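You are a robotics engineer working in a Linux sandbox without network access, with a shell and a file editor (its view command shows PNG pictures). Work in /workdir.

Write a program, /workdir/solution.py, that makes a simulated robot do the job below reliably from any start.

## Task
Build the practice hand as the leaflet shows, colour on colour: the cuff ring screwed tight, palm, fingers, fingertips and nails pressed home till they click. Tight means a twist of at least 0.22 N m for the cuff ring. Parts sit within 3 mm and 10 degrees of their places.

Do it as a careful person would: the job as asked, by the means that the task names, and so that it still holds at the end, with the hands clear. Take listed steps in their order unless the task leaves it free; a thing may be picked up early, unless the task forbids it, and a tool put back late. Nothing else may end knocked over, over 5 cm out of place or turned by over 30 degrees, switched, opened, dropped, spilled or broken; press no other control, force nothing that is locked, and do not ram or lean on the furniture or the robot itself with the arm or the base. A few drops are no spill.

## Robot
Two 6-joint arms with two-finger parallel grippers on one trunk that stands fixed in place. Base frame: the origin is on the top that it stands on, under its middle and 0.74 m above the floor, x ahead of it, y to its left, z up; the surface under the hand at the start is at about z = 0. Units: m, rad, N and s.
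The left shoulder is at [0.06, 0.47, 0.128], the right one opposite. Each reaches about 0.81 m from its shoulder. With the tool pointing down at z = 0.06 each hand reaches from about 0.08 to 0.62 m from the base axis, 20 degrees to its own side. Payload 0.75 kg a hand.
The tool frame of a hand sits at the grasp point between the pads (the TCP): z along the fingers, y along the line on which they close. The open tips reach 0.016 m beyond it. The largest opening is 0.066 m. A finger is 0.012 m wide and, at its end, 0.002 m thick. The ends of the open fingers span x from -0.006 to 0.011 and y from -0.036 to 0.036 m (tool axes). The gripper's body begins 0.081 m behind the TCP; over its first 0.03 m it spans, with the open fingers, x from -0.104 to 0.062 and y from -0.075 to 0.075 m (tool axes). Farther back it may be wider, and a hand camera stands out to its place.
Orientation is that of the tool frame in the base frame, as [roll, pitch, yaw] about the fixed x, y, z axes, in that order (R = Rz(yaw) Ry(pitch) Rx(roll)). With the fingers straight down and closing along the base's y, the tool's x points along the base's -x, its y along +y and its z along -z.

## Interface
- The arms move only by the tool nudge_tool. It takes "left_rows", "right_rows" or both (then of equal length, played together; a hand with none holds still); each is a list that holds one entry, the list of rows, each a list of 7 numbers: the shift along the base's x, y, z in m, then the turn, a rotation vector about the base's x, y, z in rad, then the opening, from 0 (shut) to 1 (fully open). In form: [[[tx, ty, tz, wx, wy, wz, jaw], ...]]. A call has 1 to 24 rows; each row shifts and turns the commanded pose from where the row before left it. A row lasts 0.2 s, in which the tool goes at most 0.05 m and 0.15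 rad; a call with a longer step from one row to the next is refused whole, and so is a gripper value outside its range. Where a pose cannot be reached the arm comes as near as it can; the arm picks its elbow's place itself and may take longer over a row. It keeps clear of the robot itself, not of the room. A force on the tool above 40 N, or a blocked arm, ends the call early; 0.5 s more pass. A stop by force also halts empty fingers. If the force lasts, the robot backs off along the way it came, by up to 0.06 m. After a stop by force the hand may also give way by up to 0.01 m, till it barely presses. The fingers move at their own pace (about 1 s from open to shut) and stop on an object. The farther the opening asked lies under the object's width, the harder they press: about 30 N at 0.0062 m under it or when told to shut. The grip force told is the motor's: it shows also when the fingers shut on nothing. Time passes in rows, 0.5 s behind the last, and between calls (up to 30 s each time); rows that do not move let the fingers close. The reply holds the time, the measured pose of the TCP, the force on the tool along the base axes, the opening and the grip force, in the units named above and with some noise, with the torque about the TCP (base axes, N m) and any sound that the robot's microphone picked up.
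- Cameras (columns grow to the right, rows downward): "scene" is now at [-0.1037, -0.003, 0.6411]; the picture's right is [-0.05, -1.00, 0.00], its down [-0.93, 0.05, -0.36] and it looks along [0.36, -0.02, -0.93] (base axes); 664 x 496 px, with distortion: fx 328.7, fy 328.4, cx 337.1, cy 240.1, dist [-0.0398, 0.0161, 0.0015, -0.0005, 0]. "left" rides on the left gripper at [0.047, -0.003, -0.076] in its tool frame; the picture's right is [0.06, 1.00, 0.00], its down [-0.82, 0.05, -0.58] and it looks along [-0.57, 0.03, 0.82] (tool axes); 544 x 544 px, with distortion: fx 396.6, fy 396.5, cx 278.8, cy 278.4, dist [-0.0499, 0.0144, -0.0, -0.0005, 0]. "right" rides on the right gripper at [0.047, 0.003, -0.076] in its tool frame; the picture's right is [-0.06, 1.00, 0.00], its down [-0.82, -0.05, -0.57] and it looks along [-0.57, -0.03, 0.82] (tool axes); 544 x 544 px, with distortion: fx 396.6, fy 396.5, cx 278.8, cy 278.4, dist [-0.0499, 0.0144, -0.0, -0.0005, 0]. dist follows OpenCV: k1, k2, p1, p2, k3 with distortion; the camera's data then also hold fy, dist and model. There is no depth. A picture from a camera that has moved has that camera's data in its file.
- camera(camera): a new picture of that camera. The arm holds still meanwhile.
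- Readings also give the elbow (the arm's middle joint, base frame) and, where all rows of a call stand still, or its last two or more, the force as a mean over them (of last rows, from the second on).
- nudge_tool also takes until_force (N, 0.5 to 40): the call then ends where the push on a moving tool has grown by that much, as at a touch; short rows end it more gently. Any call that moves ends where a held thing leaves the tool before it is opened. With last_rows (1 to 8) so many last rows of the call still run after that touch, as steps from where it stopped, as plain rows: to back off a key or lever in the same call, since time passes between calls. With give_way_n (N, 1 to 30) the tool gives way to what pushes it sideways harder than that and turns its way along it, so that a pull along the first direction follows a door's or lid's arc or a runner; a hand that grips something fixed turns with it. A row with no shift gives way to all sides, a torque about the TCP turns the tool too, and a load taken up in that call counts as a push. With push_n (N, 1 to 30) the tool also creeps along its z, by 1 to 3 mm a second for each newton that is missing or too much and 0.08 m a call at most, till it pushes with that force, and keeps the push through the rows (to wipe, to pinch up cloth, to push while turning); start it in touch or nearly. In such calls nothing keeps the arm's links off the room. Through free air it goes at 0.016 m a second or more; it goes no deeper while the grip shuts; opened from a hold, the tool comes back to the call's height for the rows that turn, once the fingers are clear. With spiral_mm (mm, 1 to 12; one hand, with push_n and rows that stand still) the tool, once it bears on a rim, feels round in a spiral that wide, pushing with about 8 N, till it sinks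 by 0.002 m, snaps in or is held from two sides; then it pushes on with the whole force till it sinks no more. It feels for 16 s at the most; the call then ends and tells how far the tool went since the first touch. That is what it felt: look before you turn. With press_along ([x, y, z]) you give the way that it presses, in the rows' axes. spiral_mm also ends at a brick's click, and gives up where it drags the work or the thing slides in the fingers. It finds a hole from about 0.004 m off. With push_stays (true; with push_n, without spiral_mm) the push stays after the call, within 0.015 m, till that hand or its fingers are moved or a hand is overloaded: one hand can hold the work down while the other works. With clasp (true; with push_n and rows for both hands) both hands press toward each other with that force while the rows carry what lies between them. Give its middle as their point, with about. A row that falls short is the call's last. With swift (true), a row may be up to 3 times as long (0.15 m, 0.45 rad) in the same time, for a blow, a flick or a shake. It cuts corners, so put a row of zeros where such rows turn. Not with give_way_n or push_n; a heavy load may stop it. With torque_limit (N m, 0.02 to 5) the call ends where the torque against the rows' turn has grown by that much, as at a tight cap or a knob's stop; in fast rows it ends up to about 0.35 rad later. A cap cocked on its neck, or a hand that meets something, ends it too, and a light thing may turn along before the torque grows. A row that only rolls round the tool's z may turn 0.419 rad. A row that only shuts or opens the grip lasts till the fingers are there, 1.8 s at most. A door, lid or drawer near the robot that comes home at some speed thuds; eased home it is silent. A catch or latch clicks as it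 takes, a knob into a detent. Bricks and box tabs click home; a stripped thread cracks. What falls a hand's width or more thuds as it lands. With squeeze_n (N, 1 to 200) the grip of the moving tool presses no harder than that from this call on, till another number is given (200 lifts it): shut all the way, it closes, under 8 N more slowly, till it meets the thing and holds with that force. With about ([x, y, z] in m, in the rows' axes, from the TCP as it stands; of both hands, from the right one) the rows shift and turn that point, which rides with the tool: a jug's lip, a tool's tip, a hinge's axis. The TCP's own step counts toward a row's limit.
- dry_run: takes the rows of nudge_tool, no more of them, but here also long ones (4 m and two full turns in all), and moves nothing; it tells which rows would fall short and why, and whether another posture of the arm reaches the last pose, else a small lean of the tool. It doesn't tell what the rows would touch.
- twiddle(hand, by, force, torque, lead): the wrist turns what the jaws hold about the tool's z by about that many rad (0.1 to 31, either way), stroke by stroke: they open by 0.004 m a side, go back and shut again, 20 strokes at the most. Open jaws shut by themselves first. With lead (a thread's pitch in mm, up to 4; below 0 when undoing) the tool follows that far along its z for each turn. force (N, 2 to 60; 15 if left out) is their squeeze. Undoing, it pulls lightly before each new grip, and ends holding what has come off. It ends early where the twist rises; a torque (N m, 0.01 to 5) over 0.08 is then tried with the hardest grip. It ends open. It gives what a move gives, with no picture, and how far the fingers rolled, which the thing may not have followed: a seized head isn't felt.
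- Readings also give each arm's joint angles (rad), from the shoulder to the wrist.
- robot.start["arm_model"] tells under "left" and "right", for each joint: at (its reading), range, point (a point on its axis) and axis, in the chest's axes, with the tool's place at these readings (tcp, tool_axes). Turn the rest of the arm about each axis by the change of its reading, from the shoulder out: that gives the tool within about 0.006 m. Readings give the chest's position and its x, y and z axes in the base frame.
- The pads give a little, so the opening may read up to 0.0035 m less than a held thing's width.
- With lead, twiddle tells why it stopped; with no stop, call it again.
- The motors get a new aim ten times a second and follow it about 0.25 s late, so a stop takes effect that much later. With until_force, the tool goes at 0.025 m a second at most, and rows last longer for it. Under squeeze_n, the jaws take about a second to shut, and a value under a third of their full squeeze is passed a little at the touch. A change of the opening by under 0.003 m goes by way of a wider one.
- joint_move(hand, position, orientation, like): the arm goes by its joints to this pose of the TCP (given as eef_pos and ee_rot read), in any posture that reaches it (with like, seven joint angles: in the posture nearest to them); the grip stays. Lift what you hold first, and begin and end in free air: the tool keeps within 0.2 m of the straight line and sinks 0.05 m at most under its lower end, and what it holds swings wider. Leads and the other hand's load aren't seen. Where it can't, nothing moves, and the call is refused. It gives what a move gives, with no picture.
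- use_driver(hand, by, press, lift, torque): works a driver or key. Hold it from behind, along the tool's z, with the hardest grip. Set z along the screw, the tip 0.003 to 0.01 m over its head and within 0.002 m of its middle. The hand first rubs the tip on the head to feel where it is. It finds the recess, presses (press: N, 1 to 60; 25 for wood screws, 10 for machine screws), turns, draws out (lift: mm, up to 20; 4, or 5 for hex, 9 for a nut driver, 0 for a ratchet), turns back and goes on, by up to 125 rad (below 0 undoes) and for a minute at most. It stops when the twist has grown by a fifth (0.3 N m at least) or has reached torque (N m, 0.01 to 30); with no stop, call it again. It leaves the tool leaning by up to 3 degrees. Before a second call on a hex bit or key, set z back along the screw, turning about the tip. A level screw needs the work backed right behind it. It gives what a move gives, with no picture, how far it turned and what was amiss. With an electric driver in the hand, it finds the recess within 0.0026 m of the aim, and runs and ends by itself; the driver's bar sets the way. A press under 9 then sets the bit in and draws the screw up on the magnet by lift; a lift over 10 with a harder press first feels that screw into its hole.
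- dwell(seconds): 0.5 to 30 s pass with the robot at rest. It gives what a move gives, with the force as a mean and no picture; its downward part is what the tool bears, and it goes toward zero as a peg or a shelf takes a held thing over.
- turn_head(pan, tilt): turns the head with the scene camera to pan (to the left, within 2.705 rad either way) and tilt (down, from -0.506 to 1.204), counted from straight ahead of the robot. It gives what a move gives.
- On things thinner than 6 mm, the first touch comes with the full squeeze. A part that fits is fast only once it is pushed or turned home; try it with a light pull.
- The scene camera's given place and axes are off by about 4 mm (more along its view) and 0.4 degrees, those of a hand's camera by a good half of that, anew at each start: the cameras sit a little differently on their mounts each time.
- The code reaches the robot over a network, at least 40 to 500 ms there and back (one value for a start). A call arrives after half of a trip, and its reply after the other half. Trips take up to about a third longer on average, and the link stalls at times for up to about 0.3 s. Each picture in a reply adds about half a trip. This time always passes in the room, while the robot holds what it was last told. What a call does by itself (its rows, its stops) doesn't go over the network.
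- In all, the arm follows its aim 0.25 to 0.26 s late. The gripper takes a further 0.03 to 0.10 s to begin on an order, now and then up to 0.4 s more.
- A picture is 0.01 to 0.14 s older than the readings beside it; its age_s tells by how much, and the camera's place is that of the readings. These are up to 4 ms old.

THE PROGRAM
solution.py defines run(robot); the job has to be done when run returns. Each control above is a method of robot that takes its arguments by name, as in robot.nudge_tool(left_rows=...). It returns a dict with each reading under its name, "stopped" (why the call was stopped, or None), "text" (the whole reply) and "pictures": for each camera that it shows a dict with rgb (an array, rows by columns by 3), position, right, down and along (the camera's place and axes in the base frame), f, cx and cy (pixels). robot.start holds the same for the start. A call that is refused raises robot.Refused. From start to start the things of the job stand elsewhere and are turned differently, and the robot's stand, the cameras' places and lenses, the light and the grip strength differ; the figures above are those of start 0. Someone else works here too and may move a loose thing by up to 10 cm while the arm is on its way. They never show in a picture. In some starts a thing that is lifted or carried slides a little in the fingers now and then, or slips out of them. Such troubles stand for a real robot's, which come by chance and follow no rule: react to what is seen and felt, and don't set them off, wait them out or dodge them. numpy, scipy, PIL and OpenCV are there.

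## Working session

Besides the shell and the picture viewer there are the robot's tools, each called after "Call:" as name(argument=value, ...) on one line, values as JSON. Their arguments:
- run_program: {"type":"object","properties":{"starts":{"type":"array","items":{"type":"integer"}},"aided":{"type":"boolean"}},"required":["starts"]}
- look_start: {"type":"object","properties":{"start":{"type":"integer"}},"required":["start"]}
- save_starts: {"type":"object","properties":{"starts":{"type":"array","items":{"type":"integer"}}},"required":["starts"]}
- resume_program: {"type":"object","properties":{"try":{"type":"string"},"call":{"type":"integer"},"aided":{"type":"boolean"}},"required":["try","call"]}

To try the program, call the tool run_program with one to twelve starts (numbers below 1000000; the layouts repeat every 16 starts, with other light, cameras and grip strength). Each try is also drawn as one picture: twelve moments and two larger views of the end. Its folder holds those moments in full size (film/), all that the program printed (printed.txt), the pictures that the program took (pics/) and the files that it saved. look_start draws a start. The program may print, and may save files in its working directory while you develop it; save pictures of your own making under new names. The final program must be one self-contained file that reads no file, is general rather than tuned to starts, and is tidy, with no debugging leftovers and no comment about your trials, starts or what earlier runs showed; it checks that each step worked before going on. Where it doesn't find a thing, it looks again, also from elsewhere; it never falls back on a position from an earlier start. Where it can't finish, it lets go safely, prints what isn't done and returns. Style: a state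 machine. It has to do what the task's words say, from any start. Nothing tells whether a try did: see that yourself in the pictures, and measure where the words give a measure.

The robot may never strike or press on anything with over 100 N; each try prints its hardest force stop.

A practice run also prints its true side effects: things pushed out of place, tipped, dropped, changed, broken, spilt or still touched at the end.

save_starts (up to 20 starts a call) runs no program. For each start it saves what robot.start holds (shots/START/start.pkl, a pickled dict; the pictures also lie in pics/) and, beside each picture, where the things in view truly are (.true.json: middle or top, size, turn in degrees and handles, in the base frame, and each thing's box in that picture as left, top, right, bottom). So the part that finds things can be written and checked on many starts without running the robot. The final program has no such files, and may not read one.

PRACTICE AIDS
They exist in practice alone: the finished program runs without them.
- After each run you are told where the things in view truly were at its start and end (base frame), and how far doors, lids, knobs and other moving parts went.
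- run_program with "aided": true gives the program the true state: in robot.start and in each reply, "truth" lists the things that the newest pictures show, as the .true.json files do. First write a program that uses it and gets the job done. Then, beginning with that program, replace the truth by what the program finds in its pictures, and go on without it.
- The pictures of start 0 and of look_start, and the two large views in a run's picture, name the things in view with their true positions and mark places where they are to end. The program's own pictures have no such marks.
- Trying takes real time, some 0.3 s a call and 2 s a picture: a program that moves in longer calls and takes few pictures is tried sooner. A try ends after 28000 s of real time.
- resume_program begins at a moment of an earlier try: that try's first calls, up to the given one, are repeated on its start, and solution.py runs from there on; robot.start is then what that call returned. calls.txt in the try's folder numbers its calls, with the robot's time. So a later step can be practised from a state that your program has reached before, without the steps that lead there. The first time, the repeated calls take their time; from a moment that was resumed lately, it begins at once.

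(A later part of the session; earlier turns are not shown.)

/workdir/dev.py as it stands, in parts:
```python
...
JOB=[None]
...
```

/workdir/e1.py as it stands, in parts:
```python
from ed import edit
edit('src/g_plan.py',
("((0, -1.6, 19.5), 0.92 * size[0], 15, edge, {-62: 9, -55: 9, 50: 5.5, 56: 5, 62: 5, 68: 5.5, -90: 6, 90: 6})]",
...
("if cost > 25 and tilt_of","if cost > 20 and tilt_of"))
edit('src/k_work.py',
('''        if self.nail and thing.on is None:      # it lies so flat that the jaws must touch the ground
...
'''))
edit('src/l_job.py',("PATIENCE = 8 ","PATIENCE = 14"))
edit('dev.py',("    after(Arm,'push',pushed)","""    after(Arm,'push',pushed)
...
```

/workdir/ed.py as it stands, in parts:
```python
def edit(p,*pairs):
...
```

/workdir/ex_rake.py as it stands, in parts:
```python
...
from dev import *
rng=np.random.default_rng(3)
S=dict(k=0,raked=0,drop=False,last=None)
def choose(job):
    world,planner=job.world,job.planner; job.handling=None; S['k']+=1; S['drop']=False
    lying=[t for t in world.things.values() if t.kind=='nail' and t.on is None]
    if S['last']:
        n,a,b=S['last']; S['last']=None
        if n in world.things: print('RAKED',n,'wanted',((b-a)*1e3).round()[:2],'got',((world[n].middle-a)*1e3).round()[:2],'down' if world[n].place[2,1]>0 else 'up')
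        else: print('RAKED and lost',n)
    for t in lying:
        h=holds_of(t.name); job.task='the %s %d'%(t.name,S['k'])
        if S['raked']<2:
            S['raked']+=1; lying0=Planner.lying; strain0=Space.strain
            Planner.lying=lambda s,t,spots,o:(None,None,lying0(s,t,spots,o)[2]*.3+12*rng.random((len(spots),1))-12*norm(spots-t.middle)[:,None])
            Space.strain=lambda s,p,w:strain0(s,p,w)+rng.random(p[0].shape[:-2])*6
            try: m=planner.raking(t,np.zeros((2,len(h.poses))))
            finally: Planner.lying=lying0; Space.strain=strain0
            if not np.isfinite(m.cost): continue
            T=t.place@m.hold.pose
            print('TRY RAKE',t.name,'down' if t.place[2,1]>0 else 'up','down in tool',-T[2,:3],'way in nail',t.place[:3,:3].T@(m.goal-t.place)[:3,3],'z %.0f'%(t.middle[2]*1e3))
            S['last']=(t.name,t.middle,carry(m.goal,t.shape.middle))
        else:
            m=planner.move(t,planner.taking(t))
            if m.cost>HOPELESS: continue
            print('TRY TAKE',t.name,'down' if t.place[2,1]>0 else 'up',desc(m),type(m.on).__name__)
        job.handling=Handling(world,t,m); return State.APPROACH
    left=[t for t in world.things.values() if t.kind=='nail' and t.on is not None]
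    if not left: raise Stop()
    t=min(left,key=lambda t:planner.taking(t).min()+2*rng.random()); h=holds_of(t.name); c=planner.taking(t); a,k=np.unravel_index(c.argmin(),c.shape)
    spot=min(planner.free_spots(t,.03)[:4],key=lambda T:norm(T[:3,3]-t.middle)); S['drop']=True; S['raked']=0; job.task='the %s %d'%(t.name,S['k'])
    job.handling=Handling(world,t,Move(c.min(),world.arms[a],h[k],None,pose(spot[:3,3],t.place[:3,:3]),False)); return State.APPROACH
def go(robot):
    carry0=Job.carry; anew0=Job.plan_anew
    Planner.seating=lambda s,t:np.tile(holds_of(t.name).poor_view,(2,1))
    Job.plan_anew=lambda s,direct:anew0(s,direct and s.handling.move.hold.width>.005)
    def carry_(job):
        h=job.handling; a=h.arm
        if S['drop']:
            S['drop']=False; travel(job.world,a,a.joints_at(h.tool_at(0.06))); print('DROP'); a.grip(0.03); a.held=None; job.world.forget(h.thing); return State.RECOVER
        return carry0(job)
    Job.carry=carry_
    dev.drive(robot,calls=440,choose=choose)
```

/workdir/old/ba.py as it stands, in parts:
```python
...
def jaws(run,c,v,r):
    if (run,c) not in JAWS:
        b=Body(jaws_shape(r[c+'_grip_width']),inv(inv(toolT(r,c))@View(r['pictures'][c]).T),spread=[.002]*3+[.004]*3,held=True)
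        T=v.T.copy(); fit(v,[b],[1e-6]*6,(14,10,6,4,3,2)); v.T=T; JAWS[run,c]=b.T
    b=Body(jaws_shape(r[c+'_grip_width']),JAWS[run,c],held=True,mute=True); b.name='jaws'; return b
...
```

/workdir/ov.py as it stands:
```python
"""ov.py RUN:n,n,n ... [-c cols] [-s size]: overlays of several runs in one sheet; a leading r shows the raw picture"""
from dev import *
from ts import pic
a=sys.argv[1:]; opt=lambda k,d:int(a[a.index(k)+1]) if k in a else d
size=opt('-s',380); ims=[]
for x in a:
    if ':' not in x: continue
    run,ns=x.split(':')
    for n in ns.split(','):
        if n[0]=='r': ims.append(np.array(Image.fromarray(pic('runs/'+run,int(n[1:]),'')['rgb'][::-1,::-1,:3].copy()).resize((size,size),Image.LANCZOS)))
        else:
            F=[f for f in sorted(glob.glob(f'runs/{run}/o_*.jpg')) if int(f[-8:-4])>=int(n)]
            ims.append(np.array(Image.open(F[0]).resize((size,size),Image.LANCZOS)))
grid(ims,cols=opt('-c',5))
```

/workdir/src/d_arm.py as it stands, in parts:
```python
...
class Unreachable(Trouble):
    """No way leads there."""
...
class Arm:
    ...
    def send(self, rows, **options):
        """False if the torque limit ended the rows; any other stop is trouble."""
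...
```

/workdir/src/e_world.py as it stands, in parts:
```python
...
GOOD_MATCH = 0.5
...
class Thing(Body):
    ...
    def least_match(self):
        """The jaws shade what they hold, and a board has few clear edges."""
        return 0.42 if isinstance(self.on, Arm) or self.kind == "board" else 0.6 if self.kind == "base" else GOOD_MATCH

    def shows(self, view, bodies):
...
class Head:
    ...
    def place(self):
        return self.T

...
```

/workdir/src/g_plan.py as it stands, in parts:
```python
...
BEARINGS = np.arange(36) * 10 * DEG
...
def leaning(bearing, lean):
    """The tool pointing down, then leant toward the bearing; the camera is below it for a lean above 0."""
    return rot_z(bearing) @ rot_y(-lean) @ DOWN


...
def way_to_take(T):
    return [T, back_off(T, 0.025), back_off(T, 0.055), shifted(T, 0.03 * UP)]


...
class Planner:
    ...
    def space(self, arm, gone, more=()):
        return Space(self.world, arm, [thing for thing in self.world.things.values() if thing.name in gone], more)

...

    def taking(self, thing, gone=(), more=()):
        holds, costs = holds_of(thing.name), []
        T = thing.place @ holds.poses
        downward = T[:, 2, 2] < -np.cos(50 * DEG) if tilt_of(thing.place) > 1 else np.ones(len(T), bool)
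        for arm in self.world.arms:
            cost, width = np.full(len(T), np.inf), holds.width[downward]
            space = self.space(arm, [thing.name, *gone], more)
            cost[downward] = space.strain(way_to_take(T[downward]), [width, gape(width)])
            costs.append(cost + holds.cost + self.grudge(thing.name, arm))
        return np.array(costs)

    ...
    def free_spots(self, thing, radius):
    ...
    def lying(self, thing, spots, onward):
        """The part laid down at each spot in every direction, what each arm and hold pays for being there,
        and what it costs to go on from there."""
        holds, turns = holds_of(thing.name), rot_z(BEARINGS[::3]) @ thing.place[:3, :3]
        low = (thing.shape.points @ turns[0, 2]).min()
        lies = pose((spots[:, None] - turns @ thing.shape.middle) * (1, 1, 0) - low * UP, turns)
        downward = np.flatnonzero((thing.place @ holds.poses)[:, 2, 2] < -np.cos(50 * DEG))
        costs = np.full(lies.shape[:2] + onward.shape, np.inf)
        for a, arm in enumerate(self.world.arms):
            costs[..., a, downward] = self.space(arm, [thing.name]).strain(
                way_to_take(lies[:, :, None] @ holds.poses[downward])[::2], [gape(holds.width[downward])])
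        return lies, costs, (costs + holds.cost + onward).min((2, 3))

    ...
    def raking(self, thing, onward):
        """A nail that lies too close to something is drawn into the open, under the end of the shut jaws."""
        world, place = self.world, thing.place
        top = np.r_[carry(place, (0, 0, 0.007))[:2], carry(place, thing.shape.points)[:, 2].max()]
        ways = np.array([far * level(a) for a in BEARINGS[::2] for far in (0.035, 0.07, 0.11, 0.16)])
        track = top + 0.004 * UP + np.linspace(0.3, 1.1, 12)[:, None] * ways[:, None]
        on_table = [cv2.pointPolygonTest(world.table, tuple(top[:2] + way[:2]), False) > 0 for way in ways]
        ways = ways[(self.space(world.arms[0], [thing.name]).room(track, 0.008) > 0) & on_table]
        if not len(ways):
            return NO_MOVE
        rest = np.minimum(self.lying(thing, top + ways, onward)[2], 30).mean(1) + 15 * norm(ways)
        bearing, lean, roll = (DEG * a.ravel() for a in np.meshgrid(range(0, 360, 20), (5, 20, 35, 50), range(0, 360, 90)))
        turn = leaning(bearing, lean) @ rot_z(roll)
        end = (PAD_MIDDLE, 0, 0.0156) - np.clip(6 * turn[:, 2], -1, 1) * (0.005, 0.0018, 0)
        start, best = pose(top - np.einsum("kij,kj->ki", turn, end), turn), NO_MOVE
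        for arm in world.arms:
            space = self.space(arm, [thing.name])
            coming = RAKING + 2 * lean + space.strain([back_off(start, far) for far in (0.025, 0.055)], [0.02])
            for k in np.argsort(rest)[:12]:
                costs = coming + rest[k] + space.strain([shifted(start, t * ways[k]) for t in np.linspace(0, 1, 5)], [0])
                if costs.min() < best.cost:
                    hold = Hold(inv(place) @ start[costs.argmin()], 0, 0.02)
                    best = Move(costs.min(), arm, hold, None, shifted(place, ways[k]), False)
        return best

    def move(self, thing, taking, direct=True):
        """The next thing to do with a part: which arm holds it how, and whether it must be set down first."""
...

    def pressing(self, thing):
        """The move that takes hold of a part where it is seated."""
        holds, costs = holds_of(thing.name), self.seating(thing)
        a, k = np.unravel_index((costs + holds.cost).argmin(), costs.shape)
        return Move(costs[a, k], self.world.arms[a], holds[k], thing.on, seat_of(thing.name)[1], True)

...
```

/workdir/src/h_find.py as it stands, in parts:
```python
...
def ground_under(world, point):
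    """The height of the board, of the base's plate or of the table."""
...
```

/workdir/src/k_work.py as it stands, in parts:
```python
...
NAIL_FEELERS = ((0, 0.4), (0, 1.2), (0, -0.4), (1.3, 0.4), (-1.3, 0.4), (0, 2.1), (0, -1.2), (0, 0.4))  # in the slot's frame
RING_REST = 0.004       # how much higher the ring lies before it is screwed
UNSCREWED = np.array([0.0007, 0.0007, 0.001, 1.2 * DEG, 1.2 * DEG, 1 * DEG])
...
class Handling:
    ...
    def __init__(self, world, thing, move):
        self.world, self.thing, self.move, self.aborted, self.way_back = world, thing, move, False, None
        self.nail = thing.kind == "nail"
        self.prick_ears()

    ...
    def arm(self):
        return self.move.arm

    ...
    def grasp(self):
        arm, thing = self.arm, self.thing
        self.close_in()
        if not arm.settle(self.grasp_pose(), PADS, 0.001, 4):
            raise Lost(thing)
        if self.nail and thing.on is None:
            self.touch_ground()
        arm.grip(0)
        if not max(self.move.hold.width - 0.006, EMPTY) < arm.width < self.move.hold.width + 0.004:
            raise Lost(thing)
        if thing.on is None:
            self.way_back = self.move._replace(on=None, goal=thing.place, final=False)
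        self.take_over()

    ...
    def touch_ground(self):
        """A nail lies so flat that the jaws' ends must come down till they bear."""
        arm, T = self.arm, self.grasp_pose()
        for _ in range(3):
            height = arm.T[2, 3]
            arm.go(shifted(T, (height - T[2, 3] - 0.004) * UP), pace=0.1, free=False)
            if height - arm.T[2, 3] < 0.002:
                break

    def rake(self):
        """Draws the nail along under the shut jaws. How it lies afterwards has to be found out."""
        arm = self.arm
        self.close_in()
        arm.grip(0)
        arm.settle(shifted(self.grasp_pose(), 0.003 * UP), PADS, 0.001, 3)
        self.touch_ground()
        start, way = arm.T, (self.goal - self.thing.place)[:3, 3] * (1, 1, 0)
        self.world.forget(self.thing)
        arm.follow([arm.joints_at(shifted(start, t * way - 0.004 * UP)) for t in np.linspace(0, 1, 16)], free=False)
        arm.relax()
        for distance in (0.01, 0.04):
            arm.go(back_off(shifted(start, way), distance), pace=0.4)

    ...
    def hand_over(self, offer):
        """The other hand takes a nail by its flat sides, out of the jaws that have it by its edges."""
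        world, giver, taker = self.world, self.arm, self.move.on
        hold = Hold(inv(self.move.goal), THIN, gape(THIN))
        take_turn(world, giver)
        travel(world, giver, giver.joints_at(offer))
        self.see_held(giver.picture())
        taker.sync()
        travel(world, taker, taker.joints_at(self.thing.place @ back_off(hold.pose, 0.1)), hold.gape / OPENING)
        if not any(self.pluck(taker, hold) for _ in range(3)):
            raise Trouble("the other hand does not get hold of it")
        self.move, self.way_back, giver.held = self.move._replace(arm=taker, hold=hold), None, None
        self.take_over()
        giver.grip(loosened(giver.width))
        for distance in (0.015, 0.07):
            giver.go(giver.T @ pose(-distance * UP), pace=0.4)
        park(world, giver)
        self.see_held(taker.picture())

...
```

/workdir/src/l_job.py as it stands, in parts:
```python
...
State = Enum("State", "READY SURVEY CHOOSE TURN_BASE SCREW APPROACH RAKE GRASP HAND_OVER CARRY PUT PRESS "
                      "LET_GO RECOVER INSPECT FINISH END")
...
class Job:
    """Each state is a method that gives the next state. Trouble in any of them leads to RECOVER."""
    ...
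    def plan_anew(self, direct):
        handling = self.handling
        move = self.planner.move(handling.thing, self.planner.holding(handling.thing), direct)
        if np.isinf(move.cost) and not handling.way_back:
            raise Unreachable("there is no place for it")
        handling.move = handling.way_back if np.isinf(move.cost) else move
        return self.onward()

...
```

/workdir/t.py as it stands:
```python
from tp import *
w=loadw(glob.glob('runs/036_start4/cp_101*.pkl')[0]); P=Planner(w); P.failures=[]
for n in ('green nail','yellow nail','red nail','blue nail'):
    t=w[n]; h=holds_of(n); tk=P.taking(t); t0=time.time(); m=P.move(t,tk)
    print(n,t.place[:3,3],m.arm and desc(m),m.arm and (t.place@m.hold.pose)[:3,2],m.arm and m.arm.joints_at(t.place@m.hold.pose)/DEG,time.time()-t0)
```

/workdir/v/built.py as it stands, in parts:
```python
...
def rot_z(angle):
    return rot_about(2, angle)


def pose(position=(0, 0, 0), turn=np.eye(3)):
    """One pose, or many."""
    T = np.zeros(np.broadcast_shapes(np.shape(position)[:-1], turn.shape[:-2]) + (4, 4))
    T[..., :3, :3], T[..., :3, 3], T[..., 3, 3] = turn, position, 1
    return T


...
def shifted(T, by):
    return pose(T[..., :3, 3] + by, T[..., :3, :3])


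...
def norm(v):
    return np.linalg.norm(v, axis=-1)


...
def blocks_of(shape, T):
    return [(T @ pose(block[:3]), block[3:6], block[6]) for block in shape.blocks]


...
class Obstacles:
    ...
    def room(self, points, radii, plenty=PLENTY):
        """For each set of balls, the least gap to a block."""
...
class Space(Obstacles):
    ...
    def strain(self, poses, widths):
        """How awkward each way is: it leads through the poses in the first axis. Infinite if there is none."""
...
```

```bash
cd /workdir && for s in 1 5 7 11; do echo "== $s"; grep -E '^TRY|^RAKED|^DROP|^the |HAND_OVER|grip [0-9]+ w|touch_ground|Trace|Error|stopped' runs/037_start$s/log.txt | sed -e 's/    touch_ground/ tg/' -e 's/  */ /g' | cut -c1-130 | awk '/^TRY|^DROP/{printf "\n"} {printf "%s | ", $0}'; echo; done
```

```text
== 1
 grip 77 w3.1 f31 | 
DROP | 
TRY RAKE red nail down down in tool [ 0. -0.09 1. ] way in nail [ 0.02 0. -0.03] z 4 |  grip 105 w0.0 f24 |  tg [0.3, -1.6, 1.9, -0.4, -0.0, 0.0] low 4.1 | RAKED red nail wanted [33. 12.] got [15. 15.] down | 
TRY RAKE red nail down down in tool [-0. 0.09 1. ] way in nail [ 0.01 0. -0.03] z 4 |  grip 139 w0.0 f24 |  tg [-0.4, -0.6, 2.2, -0.1, -0.0, 0.2] low 5.1 | RAKED red nail wanted [27. 22.] got [16. 20.] down | 
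TRY TAKE red nail down r 7.8 L90 b270 ->(0.01,0.00) Arm |  tg [0.6, -0.5, 5.5, -0.1, 0.2, -0.4] low -0.1 |  grip 184 w15.5 f31 | #187 HAND_OVER the red nail 4  |  grip 203 w4.0 f31 | the red nail 4: there is no place for it |  grip 209 w3.4 f31 | the red nail 4: the red nail is stuck |  grip 216 w3.4 f31 |  grip 217 w3.4 f31 | 
TRY TAKE red nail down l 9.0 L90 b270 ->(0.01,0.00) Arm |  tg [-0.4, 0.2, 2.8, -0.0, 0.0, -0.1] low 1.4 |  grip 272 w14.9 f31 | #275 HAND_OVER the red nail 5  |  grip 291 w4.3 f31 | the red nail 5: the nail board is not where it was |  grip 299 w2.8 f31 | the red nail 5: the nail board is not where it was |  grip 303 w2.8 f31 |  grip 304 w2.8 f31 | 
TRY TAKE red nail down r 7.6 L90 b270 ->(0.01,0.00) Arm |  tg [0.2, -0.2, 7.2, -0.4, 0.2, 0.2] low 9.4 |  grip 346 w5.6 f31 | the red nail 6: the red nail is not where it was | 
TRY TAKE red nail down r 7.9 L-90 b90 ->(0.01,0.00) Arm |  tg [-0.8, -0.7, 6.7, -0.1, -0.0, 0.1] low 9.4 |  [373 nudge_tool] stopped in row 1 (right hand): the force on the tool passed its limit at 40 N (the readings are from after the s | the red nail 7: the right arm was stopped: stopped in row 1 (right hand): the force on the tool passed its limit at 40 N (the read | 
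TRY TAKE red nail down r 10.1 L90 b270 ->(0.01,0.00) Arm |  tg [0.0, -0.2, 6.1, -0.2, 0.2, -0.3] low 9.6 |  grip 398 w15.2 f31 | #401 HAND_OVER the red nail 8  |  grip 414 w3.7 f32 | the red nail 8: there is no place for it |  grip 420 w3.7 f31 | the red nail 8: the red nail is stuck |  grip 427 w3.7 f31 |  grip 428 w3.7 f31 | 
== 5
 grip 86 w4.0 f33 | 
DROP | 
TRY RAKE red nail down down in tool [-0.34 -0. 0.94] way in nail [-0.01 0. -0.11] z 4 |  grip 114 w0.0 f26 |  tg [0.8, -1.0, -1.0, -0.2, -0.3, 0.2] low 9.5 | RAKED red nail wanted [ 84. -71.] got [ 3. -4.] down | 
TRY RAKE red nail down down in tool [-0.09 -0. 1. ] way in nail [ 0.03 -0.01 0. ] z 3 |  grip 139 w0.0 f24 |  tg [0.3, -1.1, -1.1, -0.3, -0.1, 0.2] low 9.2 | RAKED red nail wanted [-27. -22.] got [ 0. -0.] down | 
TRY TAKE red nail down r 8.2 L90 b270 ->(0.01,0.00) Arm |  tg [0.4, 0.4, 1.9, -0.1, -0.1, 0.1] low 3.5 |  grip 172 w15.2 f34 | #175 HAND_OVER the red nail 4  |  grip 188 w3.6 f33 |  [189 nudge_tool] heard: thud stopped in row 2 (left hand): the held thing left the tool; RESET | the red nail 4: the right arm was stopped: stopped in row 2 (left hand): the held thing left the tool; the commanded pose is now t |  grip 190 w0.0 f24 |  grip 191 w0.0 f25 | 
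TRY TAKE red nail down l 16.4 L90 b270 ->(0.01,0.00) Arm |  tg [-0.6, 2.1, 0.0, 0.6, 0.3, 0.2] low 2.9 |  grip 227 w5.6 f34 | the red nail 5: the red nail is not where it was | 
TRY TAKE red nail down l 19.4 L-88 b73 ->(0.26,0.07) NoneType |  grip 242 w0.0 f26 |  tg [-0.2, -0.1, 1.6, -0.2, -0.1, -0.1] low 5.5 | 
TRY TAKE red nail down l 11.9 L-90 b90 ->(0.01,0.00) Arm |  tg [-0.0, 1.2, 2.0, 0.5, 0.2, 0.1] low 0.6 |  grip 270 w15.2 f33 | #273 HAND_OVER the red nail 7  |  grip 285 w5.6 f33 |  grip 356 w0.0 f24 | the red nail 8: the red nail is not where it was | 
TRY RAKE red nail down down in tool [-0. 0.09 1. ] way in nail [-0.06 0.02 0.15] z 13 |  grip 384 w0.0 f26 |  tg [-0.8, -0.6, 0.1, -0.2, 0.4, -0.1] low 17.9 | RAKED red nail wanted [-28. 158.] got [-9. 1.] down | 
TRY RAKE red nail down down in tool [ 0.09 -0. 1. ] way in nail [-0.11 -0.02 0.12] z 14 |  grip 409 w0.0 f26 |  tg [-0.1, 0.1, -1.5, -0.2, 0.2, -0.0] low 18.2 | RAKED red nail wanted [ 28. 158.] got [ 31. 148.] down | 
TRY TAKE red nail down r 10.6 L90 b270 ->(0.01,0.00) Arm | 
== 7
 grip 112 w2.9 f33 | 
DROP | 
TRY RAKE red nail down down in tool [-0.09 -0. 1. ] way in nail [-0.06 -0.01 -0.03] z 3 |  grip 152 w0.0 f22 |  tg [-0.9, -1.3, 1.9, -0.2, -0.1, 0.2] low 5.6 | RAKED red nail wanted [12. 69.] got [19. 68.] down | 
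TRY RAKE red nail down down in tool [0.09 0. 1. ] way in nail [ 0.01 0. -0.03] z 4 |  grip 190 w0.0 f24 |  tg [0.6, -2.6, 1.8, -0.5, -0.0, 0.0] low 5.7 | RAKED red nail wanted [35. 0.] got [ 5. -0.] down | 
TRY TAKE red nail down r 9.1 L90 b270 ->(0.01,0.00) Arm |  tg [0.1, -0.1, 3.6, -0.2, -0.0, 0.1] low -0.0 |  grip 223 w5.5 f33 | the red nail 4: the red nail is not where it was | 
TRY TAKE red nail down r 9.2 L-90 b90 ->(0.01,0.00) Arm |  tg [-0.7, -0.5, 3.9, -0.1, 0.1, -0.0] low -0.4 |  grip 247 w5.8 f34 | the red nail 5: the red nail is not where it was | 
TRY TAKE red nail down r 11.8 L90 b270 ->(0.01,0.00) Arm |  tg [0.1, -1.8, 3.4, -0.5, 0.0, -0.0] low -0.1 |  grip 278 w15.1 f32 | #281 HAND_OVER the red nail 6  |  grip 295 w4.3 f34 | the red nail 6: there is no place for it |  grip 301 w3.5 f33 | the red nail 6: the red nail is stuck |  grip 308 w3.5 f33 |  grip 309 w3.5 f34 | 
TRY TAKE red nail down l 10.2 L90 b270 ->(0.01,0.00) Arm |  tg [-0.3, -0.3, 0.5, -0.1, 0.1, 0.0] low 2.8 |  grip 351 w5.8 f33 | the red nail 7: the red nail is not where it was | 
TRY TAKE red nail down l 9.9 L-90 b90 ->(0.01,0.00) Arm |  tg [-0.2, 0.0, 0.5, -0.0, 0.1, -0.2] low 2.5 |  grip 376 w5.2 f33 | the red nail 8: the red nail is not where it was | 
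TRY TAKE red nail down l 12.0 L90 b270 ->(0.01,0.00) Arm |  tg [-0.0, -0.3, 0.5, -0.1, 0.0, 0.0] low 2.2 |  grip 397 w15.1 f33 | #400 HAND_OVER the red nail 9  |  grip 412 w3.2 f33 |  grip 441 w2.0 f33 | 
== 11
 grip 84 w2.9 f33 | the red nail 1: the right arm does not reach there |  grip 88 w2.9 f33 |  grip 112 w2.3 f34 | 
DROP | 
TRY RAKE yellow nail up down in tool [ 0. -0.09 1. ] way in nail [-0.07 -0.01 0. ] z 4 |  grip 146 w0.0 f24 |  tg [-0.5, -0.8, 2.0, -0.3, -0.1, 0.1] low 3.5 | RAKED yellow nail wanted [-35. 61.] got [-34. 58.] up | 
TRY RAKE yellow nail up down in tool [ 0.09 -0. 1. ] way in nail [-0.01 -0. 0.03] z 3 |  grip 170 w0.0 f26 |  tg [0.1, -1.7, 1.6, -0.4, -0.1, 0.4] low 3.7 | RAKED yellow nail wanted [27. 22.] got [21. 27.] up | 
TRY TAKE yellow nail up l 9.2 L90 b90 ->(0.01,0.00) Arm |  tg [0.2, 0.5, 4.2, 0.3, 0.2, 0.2] low -0.8 |  grip 201 w13.3 f33 | #204 HAND_OVER the yellow nail 5  |  grip 217 w2.3 f33 |  grip 245 w2.6 f33 | 
DROP | 
TRY RAKE yellow nail up down in tool [ 0.09 -0. 1. ] way in nail [-0.03 0. 0.01] z 3 |  grip 275 w0.0 f24 |  tg [-0.5, -0.7, 1.4, -0.2, 0.2, -0.1] low 4.8 | RAKED yellow nail wanted [17. 30.] got [15. 32.] up | 
TRY RAKE yellow nail up down in tool [0.34 0. 0.94] way in nail [ 0. 0. -0.03] z 1 |  grip 300 w0.0 f25 |  tg [-1.0, -3.5, 6.3, -0.3, 0.2, -0.4] low -0.7 | RAKED yellow nail wanted [-35. 0.] got [-1. -7.] up | 
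TRY TAKE yellow nail up r 9.0 L90 b90 ->(0.01,0.00) Arm |  tg [-0.9, -0.9, 4.1, -0.2, -0.0, -0.4] low -0.6 |  grip 333 w13.3 f33 | #336 HAND_OVER the yellow nail 9  |  grip 350 w2.9 f33 | the yellow nail 9: there is no place for it |  grip 356 w2.6 f34 | the yellow nail 9: the yellow nail is stuck |  grip 363 w2.6 f33 |  grip 364 w2.6 f33 | 
TRY TAKE yellow nail up l 17.3 L90 b90 ->(0.01,0.00) Arm |  tg [-0.4, 0.2, 4.0, 0.0, 0.0, 0.2] low 9.7 |  grip 408 w20.3 f33 | the yellow nail 10: the yellow nail is not where it was | 
TRY TAKE yellow nail up l 19.3 L-90 b270 ->(0.01,0.00) Arm |  tg [-0.4, 0.4, 3.8, 0.5, 0.3, 0.2] low 9.6 |  grip 427 w20.3 f33 | the yellow nail 11: the yellow nail is not where it was | 
TRY TAKE yellow nail up l 19.0 L-91 b265 ->(0.19,0.05) NoneType | 
```

```bash
cd /workdir && python3 lg.py 037_start5 175 189 -v | cut -c1-150; python3 lg.py 037_start1 287 304 -v | cut -c1-150; python3 ov.py 037_start5:178,182,184 037_start1:296,298,r298,r302,r367 -c 4 -s 400
```

```text
  look 175 r ok |red nail m0.44 n103 d[0.4,0.7,0,-1.9,2.2,3.3]
    lift True in hand [-0.7,-0.5,-2.5,-3.6,0.5,-3.3] w15.2
#175 HAND_OVER the red nail 4
  look 177 r ok |red nail m0.46 n101 d[-0.1,0,0,-0.3,1.1,-0.1]
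  look 182 l FAIL |red nail m0.22 n98 d[0,0,0,0,0,0]
  look 184 l FAIL |red nail m0.21 n156 d[0,0,0,0,0,0]
    settle 187 [0,-0.1,0.1]
    grip 188 w3.6 f33
   [189 nudge_tool] heard: thud stopped in row 2 (left hand): the held thing left the tool; RESET
the red nail 4: the right arm was stopped: stopped in row 2 (left hand): the held thing left the tool
#189 RECOVER the red nail 4
    settle 290 [1,-0.1,-0.9]
    grip 291 w4.3 f31
  SLID 296 red nail [2.5,-2.4,-2.2,5.4,9.7,-0.9]
  look 296 r ok |red nail m0.63 n105 d[0,-0.2,-0.3,-1.5,0.6,-0.1]
#296 CARRY the red nail 5 r 7.2 L24 b0 ->(0.00,-0.03)
  look 298 r ok |red nail m0.71 n98 d[-0.1,0.2,-0.1,0.3,0.1,0]
  look 298 r FAIL |red nail m0.75 n94 d[0,0,0,0,0,0] |nail board m0.40 n235 d[0,0,0,0,0,0]
  look 298 r FAIL |red nail m0.75 n98 d[0,0,0,0,0,0] |nail board m0.41 n239 d[0,0,0,0,0,0]
the red nail 5: the nail board is not where it was
#298 RECOVER the red nail 5
    grip 299 w2.8 f31
    draw_out 300 off [1.5,-0.7,28.8,0.1,-0.6,0.1] F [-2,0,-1] w2.8
#300 CARRY the red nail 5 r 7.2 L24 b0 ->(0.00,-0.03)
  look 302 r ok |red nail m0.73 n98 d[-0.1,0.1,-0.2,0.3,0.1,-0.1]
  look 302 r FAIL |red nail m0.71 n102 d[0,0,0,0,0,0] |nail board m0.38 n223 d[0,0,0,0,0,0]
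  look 302 r FAIL |red nail m0.73 n102 d[0,0,0,0,0,0] |nail board m0.38 n227 d[0,0,0,0,0,0]
the red nail 5: the nail board is not where it was
#302 RECOVER the red nail 5
    grip 303 w2.8 f31
    grip 304 w2.8 f31
```

View /workdir/v/m.png

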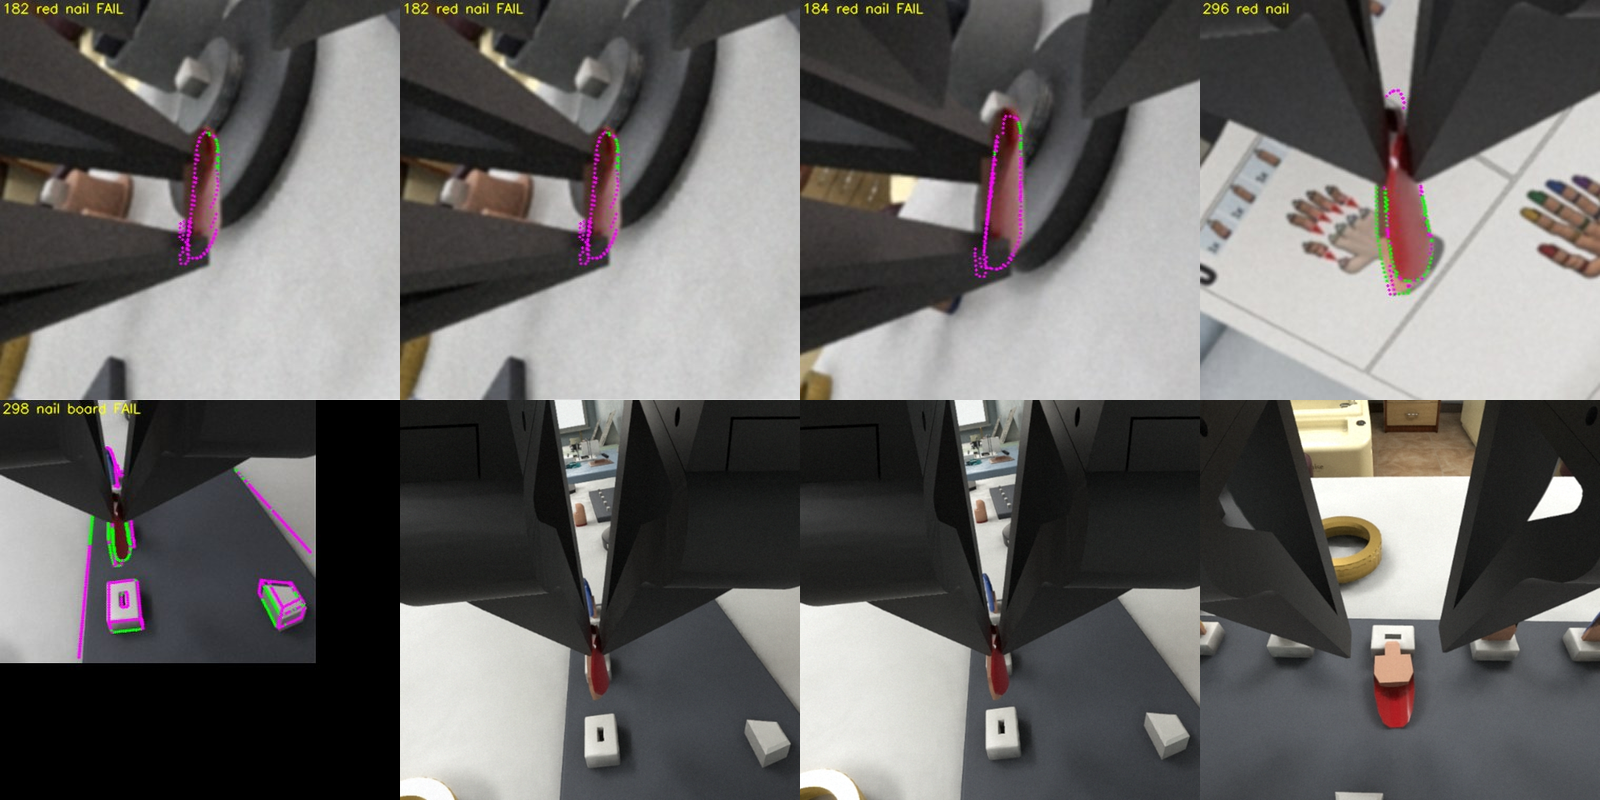

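```bash
cd /workdir && python3 - <<'EOF'
from ed import edit
edit('src/g_plan.py',
("""        low = (thing.shape.points @ turns[0, 2]).min()
        lies = pose((spots[:, None] - turns @ thing.shape.middle) * (1, 1, 0) - low * UP, turns)
""","""        heights = np.array([ground_under(self.world, spot) for spot in spots]) - (thing.shape.points @ turns[0, 2]).min()
        lies = pose((spots[:, None] - turns @ thing.shape.middle) * (1, 1, 0) + heights[:, None, None] * UP, turns)
"""),
("""            costs[..., a, downward] = self.space(arm, [thing.name]).strain(
""","""            costs[..., a, downward] = self.space(arm, [thing.name], self.pegs(thing)).strain(
"""),
("""    def taking(self, thing, gone=(), more=()):""",'''    def pegs(self, thing):
        """For a lying nail the jaws go deeper than its hold says; as much taller are the pegs on the boards."""
        boards = [board for board in self.world.things.values() if board.kind == "board"]
        return [(shifted(T, 0.005 * UP), half + 0.002, radius) for board in boards
                for T, half, radius in blocks_of(board.shape, board.place)[1:] if thing.kind == "nail" and thing.on is None]

    def taking(self, thing, gone=(), more=()):'''),
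("""[thing.name, *gone], more)""","""[thing.name, *gone], [*more, *self.pegs(thing)])"""),
(("""        track = top + 0.004""","""        if not len(ways):"""),
"""        track = top + 0.004 * UP + np.linspace(0.012, norm(ways) + 0.015, 30).T[..., None] * (ways / norm(ways)[:, None])[:, None]
        on_table = [cv2.pointPolygonTest(world.table, tuple(top[:2] + way[:2]), False) > 0 for way in ways]
        ways = ways[(self.space(world.arms[0], [thing.name], self.pegs(thing)).room(track, 0.008) > 0) & on_table]
"""),
("""        rest = np.minimum(self.lying(thing, top + ways, onward)[2], 30).mean(1) + 15 * norm(ways)
""","""        steps = np.array([ground_under(world, top + way) != ground_under(world, top) for way in ways])
        rest = np.minimum(self.lying(thing, top + ways, onward)[2], 30).mean(1) + 15 * norm(ways) + 5 * steps
"""),
("""    def pressing(self, thing):""",'''    def shedding(self, thing, move):
        """The last resort for a held part: the upright hand leaves it on a free spot, just as it hangs in the jaws."""
        turns = leaning(BEARINGS, 0) @ thing.T[:3, :3]
        low = (thing.shape.points @ turns[0, 2]).min()
        goals = pose(np.reshape(self.free_spots(thing, 0.03), (-1, 1, 4, 4))[..., :3, 3] - low * UP, turns)
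        costs = self.space(move.arm, [thing.name]).strain(way_to_take(shifted(goals @ inv(thing.T), 0.01 * UP)), [OPENING])
        costs += 0.2 * np.arange(len(goals))[:, None]
        if np.isinf(costs).all():
            raise Unreachable("there is no place for it")
        return move._replace(on=None, goal=goals.reshape(-1, 4, 4)[costs.argmin()], final=False)

    def pressing(self, thing):'''))
edit('src/k_work.py',
("self.aborted, self.way_back = world, thing, move, False, None","self.aborted = world, thing, move, False"),
("""        if thing.on is None:
            self.way_back = self.move._replace(on=None, goal=thing.place, final=False)
""",""),
("self.move, self.way_back, giver.held = self.move._replace(arm=taker, hold=hold), None, None","self.move, giver.held = self.move._replace(arm=taker, hold=hold), None"),
("""            arm.go(shifted(T, (height - T[2, 3] - 0.004) * UP), pace=0.1, free=False)
            if height - arm.T[2, 3] < 0.002:
""","""            arm.go(shifted(T, (height - T[2, 3] - BEARING_DOWN) * UP), pace=0.1, free=False)
            if height - arm.T[2, 3] < 0.002:
"""),
("""RING_REST = ""","""BEARING_DOWN = 0.007    # how far the soft arm is sent below what it is to rest on
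RING_REST = """),
("""shifted(start, t * way - 0.004 * UP)) for t in np.linspace(0, 1, 16)], free=False)""",
 """shifted(start, t * way - BEARING_DOWN * UP))
                    for t in np.linspace(0, 1 + 0.006 / norm(way), 16)], free=False)"""))
edit('src/l_job.py',
("""        if np.isinf(move.cost) and not handling.way_back:
            raise Unreachable("there is no place for it")
        handling.move = handling.way_back if np.isinf(move.cost) else move
""","""        handling.move = move if move.cost < np.inf else self.planner.shedding(handling.thing, handling.move)
"""))
edit('src/e_world.py',("""        return 0.42 if isinstance(self.on, Arm) or self.kind == "board" else 0.6 if self.kind == "base" else GOOD_MATCH
""","""        return 0.42 if isinstance(self.on, Arm) else dict(board=0.33, base=0.6).get(self.kind, GOOD_MATCH)
"""))
edit('ex_rake.py',
("""            print('TRY TAKE',t.name,""","""            S['soft']=rng.random()<.5; S['level']=rng.random()<.5
            if S['level'] and m.hold.width:
                up=t.place[:3,:3].T@UP; th=np.arctan(up[0]/up[1]); m=m._replace(hold=m.hold._replace(pose=pose((0,-.0016,0),rot_z(-th))@pose((0,.0016,0))@m.hold.pose))
            if isinstance(m.on,Arm) and rng.random()<.6: S['shed']=True
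            print('TRY TAKE',t.name,'soft'*S['soft'],'level'*S['level'],'roll %.0f'%(np.arcsin(t.place[2,0])/DEG),"""),
("S['k']+=1; S['drop']=False","S['k']+=1; S['drop']=S['soft']=S['shed']=False"),
("S['raked']<2","S['raked']<1"),
("""    Job.carry=carry_
""","""    Job.carry=carry_
    grip0=Arm.grip; hand0=Job.hand_over
    def grip(a,width):
        if width==0 and S['soft'] and a.held is None and not any(x.held for x in JOB[0].world.arms):
            a.jaw=0; a.soft=True; a.send([np.zeros(7)]*2,squeeze_n=8); print('    grip %d w%.1f f%.0f'%(a.robot.n,a.width*1e3,a.reply[a.side+'_gripper_force'])); return
        if getattr(a,'soft',0) and width:
            grip0(a,width); a.soft=False; a.send([np.r_[np.zeros(6),a.jaw]],squeeze_n=200); return
        grip0(a,width)
    def hand(job):
        h=job.handling
        if S['shed']: h.move=job.planner.shedding(h.thing,h.move); S['raked']=int(rng.random()<.6); return State.CARRY
        return hand0(job)
    Arm.grip=grip; Job.hand_over=hand
"""),
("rng=np.random.default_rng(3)","rng=np.random.default_rng()"),("calls=440","calls=520"))
EOF
python3 t.py && python3 -c "import ex_rake"
```

```text
green nail [ 0.24 -0.17  0.  ] r 20.7 L97 b277 ->(0.27,-0.14) [ 0.09 -0.   -1.  ] [ 59.07  11.42 117.09  -3.92  48.93  61.96] 2.0481860637664795
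yellow nail [ 0.21 -0.1   0.  ] r 20.9 L101 b117 ->(0.16,-0.14) [ 0.17  0.3  -0.94] [ 67.22   9.86 122.36  -4.21  28.02 101.33] 1.8408963680267334
red nail [ 0.36 -0.05  0.01] r 20.2 L-87 b123 ->(0.35,-0.09) [-0.02 -0.09 -1.  ] [54.32 43.04 62.74 -0.24 78.57 63.89] 1.9512922763824463
blue nail [0.41 0.01 0.  ] l 20.9 L-86 b92 ->(0.36,0.05) [ 0.04 -0.08 -1.  ] [-53.21  48.59  52.89   0.73  71.14  98.43] 1.3827745914459229
```

Call:
run_program(starts=[1,5,7,11], aided=true)

```text
start 1: the program ran to its end; ended at 940 s after 521 calls; force stops 0; side effects: none; picture: runs/038_start1/film.png
truly, at the start (base frame, m): practice hand base middle [0.25, 0.002, 0.019], turned -44.0 degrees; wrist piece middle [0.019, 0.181, 0.025], turned 35.0 degrees; cuff ring middle [0.078, -0.312, 0.008], turned -67.0 degrees; palm piece middle [0.351, -0.262, 0.055], turned -95.0 degrees; red-banded finger middle [0.37, 0.191, 0.019], turned -16.0 degrees; red-banded fingertip middle [0.165, 0.119, 0.018], turned -79.0 degrees; red nail tip middle [0.162, -0.278, 0.03], turned -93.0 degrees; yellow-banded finger middle [0.06, 0.295, 0.025], turned 18.0 degrees; yellow-banded fingertip middle [0.365, -0.074, 0.02], turned 157.0 degrees; yellow nail tip middle [0.157, -0.374, 0.03], turned -93.0 degrees; green-banded finger middle [0.089, 0.23, 0.027], turned 77.0 degrees; green-banded fingertip middle [0.33, 0.389, 0.022], turned 131.0 degrees; green nail tip middle [0.165, -0.23, 0.03], turned -93.0 degrees; blue-banded finger middle [0.362, 0.3, 0.026], turned 88.0 degrees; blue-banded fingertip middle [0.102, 0.03, 0.021], turned 52.0 degrees; blue nail tip middle [0.168, -0.182, 0.03], turned -93.0 degrees
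truly, at the end (base frame, m): practice hand base middle [0.25, 0.002, 0.019], turned -44.0 degrees; wrist piece middle [0.019, 0.181, 0.025], turned 35.0 degrees; cuff ring middle [0.078, -0.312, 0.008], turned -67.0 degrees; palm piece middle [0.351, -0.262, 0.055], turned -95.0 degrees; red-banded fingertip middle [0.165, 0.119, 0.018], turned -79.0 degrees; red nail tip middle [0.153, -0.29, 0.03], turned -89.0 degrees; yellow-banded finger middle [0.06, 0.295, 0.025], turned 18.0 degrees; yellow-banded fingertip middle [0.365, -0.074, 0.02], turned 157.0 degrees; yellow nail tip middle [0.154, -0.386, 0.03], turned -89.0 degrees; green-banded finger middle [0.089, 0.23, 0.027], turned 77.0 degrees; green-banded fingertip middle [0.33, 0.389, 0.022], turned 131.0 degrees; green nail tip middle [0.157, -0.247, 0.032], turned 83.0 degrees; blue-banded finger middle [0.362, 0.3, 0.026], turned 88.0 degrees; blue-banded fingertip middle [0.102, 0.03, 0.021], turned 52.0 degrees; blue nail tip middle [0.153, -0.194, 0.03], turned -89.0 degrees; purple-banded finger middle [0.37, 0.244, 0.02], turned 145.0 degrees
stopped seated 0 owed 0 tight False {'the green nail 2': 1, 'the green nail 3': 1, 'the green nail 4': 1, 'the green nail 5': 1, 'the green nail 6': 1, 'the green nail 7': 1, 'the green nail 8': 1, 'the green nail 9': 1, 'the green nail 10': 1, 'the green nail 11': 1, 'the green nail 12': 2} 521 calls 1052 s

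start 5: the program ran to its end; ended at 867 s after 521 calls; force stops 1, the hardest at 51 N; side effects: hand little nail is still touched; picture: runs/038_start5/film.png
truly, at the start (base frame, m): practice hand base middle [0.136, 0.022, 0.019], turned 178.0 degrees; wrist piece middle [0.053, -0.121, 0.025], turned 52.0 degrees; cuff ring middle [0.026, -0.284, 0.008], turned -57.0 degrees; palm piece middle [0.336, -0.271, 0.055], turned -82.0 degrees; red-banded finger middle [0.108, 0.216, 0.019], turned -59.0 degrees; red-banded fingertip middle [0.286, -0.074, 0.018], turned -18.0 degrees; red nail tip middle [0.187, -0.235, 0.03], turned -90.0 degrees; yellow-banded finger middle [0.382, 0.058, 0.025], turned 143.0 degrees; yellow-banded fingertip middle [0.376, 0.213, 0.02], turned 166.0 degrees; yellow nail tip middle [0.187, -0.331, 0.03], turned -90.0 degrees; green-banded finger middle [0.179, 0.418, 0.027], turned -124.0 degrees; green-banded fingertip middle [0.257, 0.198, 0.032], turned -41.0 degrees; green nail tip middle [0.187, -0.187, 0.03], turned -90.0 degrees; blue-banded finger middle [0.127, -0.08, 0.026], turned -23.0 degrees; blue-banded fingertip middle [0.193, 0.151, 0.03], turned 141.0 degrees; blue nail tip middle [0.187, -0.139, 0.03], turned -90.0 degrees
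truly, at the end (base frame, m): practice hand base middle [0.136, 0.022, 0.019], turned 178.0 degrees; wrist piece middle [0.053, -0.121, 0.025], turned 52.0 degrees; cuff ring middle [0.024, -0.291, 0.008], turned -59.0 degrees; palm piece middle [0.336, -0.271, 0.055], turned -82.0 degrees; red-banded finger middle [0.108, 0.216, 0.019], turned -59.0 degrees; red-banded fingertip middle [0.286, -0.074, 0.018], turned -18.0 degrees; red nail tip middle [0.186, -0.236, 0.03], turned -89.0 degrees; yellow-banded finger middle [0.382, 0.058, 0.025], turned 143.0 degrees; yellow-banded fingertip middle [0.376, 0.213, 0.02], turned 166.0 degrees; yellow nail tip middle [0.186, -0.333, 0.03], turned -90.0 degrees; green-banded finger middle [0.179, 0.418, 0.027], turned -124.0 degrees; green-banded fingertip middle [0.257, 0.198, 0.032], turned -41.0 degrees; green nail tip middle [0.186, -0.189, 0.03], turned -90.0 degrees; blue-banded finger middle [0.127, -0.08, 0.026], turned -23.0 degrees; blue-banded fingertip middle [0.193, 0.151, 0.03], turned 141.0 degrees; blue nail tip middle [0.186, -0.141, 0.03], turned -90.0 degrees
stopped seated 0 owed 0 tight False {'the red nail 2': 1, 'the red nail 3': 1, 'the red nail 4': 1, 'the red nail 5': 2, 'the red nail 6': 1, 'the purple nail 8': 1, 'the purple nail 9': 1, 'the purple nail 10': 1, 'the purple nail 11': 2} 521 calls 1031 s

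start 7: the program ran to its end; ended at 848 s after 521 calls; force stops 0; side effects: none; picture: runs/038_start7/film.png
truly, at the start (base frame, m): practice hand base middle [0.17, 0.015, 0.019], turned -103.0 degrees; wrist piece middle [0.089, 0.23, 0.025], turned -47.0 degrees; cuff ring middle [0.077, -0.324, 0.008], turned -176.0 degrees; palm piece middle [0.384, -0.288, 0.065], turned -103.0 degrees; red-banded finger middle [0.386, 0.089, 0.019], turned -110.0 degrees; red-banded fingertip middle [0.402, 0.192, 0.018], turned -19.0 degrees; red nail tip middle [0.301, -0.268, 0.03], turned -80.0 degrees; yellow-banded finger middle [0.088, 0.15, 0.025], turned 56.0 degrees; yellow-banded fingertip middle [0.031, -0.069, 0.02], turned 37.0 degrees; yellow nail tip middle [0.319, -0.362, 0.03], turned -80.0 degrees; green-banded finger middle [0.057, 0.335, 0.027], turned 59.0 degrees; green-banded fingertip middle [0.33, 0.106, 0.022], turned 163.0 degrees; green nail tip middle [0.293, -0.221, 0.03], turned -80.0 degrees; blue-banded finger middle [0.283, -0.02, 0.026], turned -26.0 degrees; blue-banded fingertip middle [0.37, -0.039, 0.021], turned 165.0 degrees; blue nail tip middle [0.285, -0.173, 0.03], turned -80.0 degrees
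truly, at the end (base frame, m): practice hand base middle [0.17, 0.015, 0.019], turned -103.0 degrees; wrist piece middle [0.089, 0.23, 0.025], turned -47.0 degrees; cuff ring middle [0.077, -0.324, 0.008], turned -176.0 degrees; palm piece middle [0.382, -0.289, 0.065], turned -102.0 degrees; red-banded finger middle [0.386, 0.089, 0.019], turned -110.0 degrees; red-banded fingertip middle [0.402, 0.192, 0.018], turned -19.0 degrees; red nail tip middle [0.299, -0.271, 0.03], turned -77.0 degrees; yellow-banded finger middle [0.088, 0.15, 0.025], turned 56.0 degrees; yellow-banded fingertip middle [0.031, -0.069, 0.02], turned 37.0 degrees; yellow nail tip middle [0.318, -0.365, 0.03], turned -78.0 degrees; green-banded finger middle [0.057, 0.335, 0.027], turned 59.0 degrees; green-banded fingertip middle [0.33, 0.106, 0.022], turned 163.0 degrees; green nail tip middle [0.289, -0.224, 0.03], turned -78.0 degrees; blue-banded finger middle [0.283, -0.02, 0.026], turned -26.0 degrees; blue-banded fingertip middle [0.37, -0.039, 0.021], turned 165.0 degrees; blue nail tip middle [0.123, -0.147, 0.003], turned -73.0 degrees
stopped seated 0 owed 0 tight False {'the red nail 2': 1, 'the red nail 3': 1, 'the red nail 4': 1, 'the red nail 5': 1, 'the red nail 6': 1, 'the red nail 7': 1, 'the red nail 8': 1, 'the red nail 9': 1, 'the red nail 10': 2, 'the red nail 11': 1, 'the blue nail 13': 1} 521 calls 1004 s

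start 11: the program ran to its end; ended at 831 s after 521 calls; force stops 8, the hardest at 57 N; side effects: hand ring nail is still touched; picture: runs/038_start11/film.png
truly, at the start (base frame, m): practice hand base middle [0.21, -0.086, 0.019], turned -89.0 degrees; wrist piece middle [0.084, 0.143, 0.025], turned 101.0 degrees; cuff ring middle [0.111, -0.294, 0.008], turned -179.0 degrees; palm piece middle [0.406, -0.345, 0.013], turned -137.0 degrees; red-banded finger middle [0.322, -0.143, 0.019], turned -125.0 degrees; red-banded fingertip middle [0.421, 0.235, 0.018], turned 45.0 degrees; red nail tip middle [0.244, -0.317, 0.03], turned -93.0 degrees; yellow-banded finger middle [0.414, 0.294, 0.025], turned -93.0 degrees; yellow-banded fingertip middle [0.367, 0.04, 0.02], turned 71.0 degrees; yellow nail tip middle [0.239, -0.413, 0.03], turned -93.0 degrees; green-banded finger middle [0.153, 0.019, 0.027], turned 98.0 degrees; green-banded fingertip middle [0.177, 0.116, 0.032], turned 38.0 degrees; green nail tip middle [0.247, -0.269, 0.03], turned -93.0 degrees; blue-banded finger middle [0.287, 0.31, 0.036], turned -164.0 degrees; blue-banded fingertip middle [0.089, -0.027, 0.021], turned 5.0 degrees; blue nail tip middle [0.25, -0.221, 0.03], turned -93.0 degrees
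truly, at the end (base frame, m): practice hand base middle [0.21, -0.086, 0.019], turned -89.0 degrees; wrist piece middle [0.084, 0.143, 0.025], turned 101.0 degrees; cuff ring middle [0.111, -0.294, 0.008], turned -179.0 degrees; palm piece middle [0.406, -0.345, 0.013], turned -137.0 degrees; red-banded finger middle [0.322, -0.143, 0.019], turned -125.0 degrees; red-banded fingertip middle [0.421, 0.235, 0.018], turned 45.0 degrees; red nail tip middle [0.237, -0.324, 0.03], turned -90.0 degrees; yellow-banded finger middle [0.414, 0.294, 0.025], turned -93.0 degrees; yellow-banded fingertip middle [0.367, 0.04, 0.02], turned 71.0 degrees; green-banded finger middle [0.153, 0.019, 0.027], turned 98.0 degrees; green-banded fingertip middle [0.177, 0.116, 0.032], turned 38.0 degrees; green nail tip middle [0.238, -0.275, 0.03], turned -88.0 degrees; blue-banded finger middle [0.287, 0.31, 0.036], turned -164.0 degrees; blue-banded fingertip middle [0.089, -0.027, 0.021], turned 5.0 degrees; blue nail tip middle [0.152, -0.231, 0.003], turned -144.0 degrees; purple-banded finger middle [0.351, 0.238, 0.02], turned 35.0 degrees
stopped seated 0 owed 0 tight False {'the blue nail 1': 2, 'the green nail 2': 2, 'the green nail 4': 1, 'the green nail 5': 2, 'the green nail 6': 1, 'the green nail 7': 1, 'the green nail 8': 1, 'the green nail 9': 1, 'the green nail 10': 1, 'the blue nail 12': 1, 'the blue nail 13': 1, 'the blue nail 14': 1, 'the blue nail 15': 1, 'the blue nail 16': 1, 'the blue nail 17': 1} 521 calls 962 s
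```

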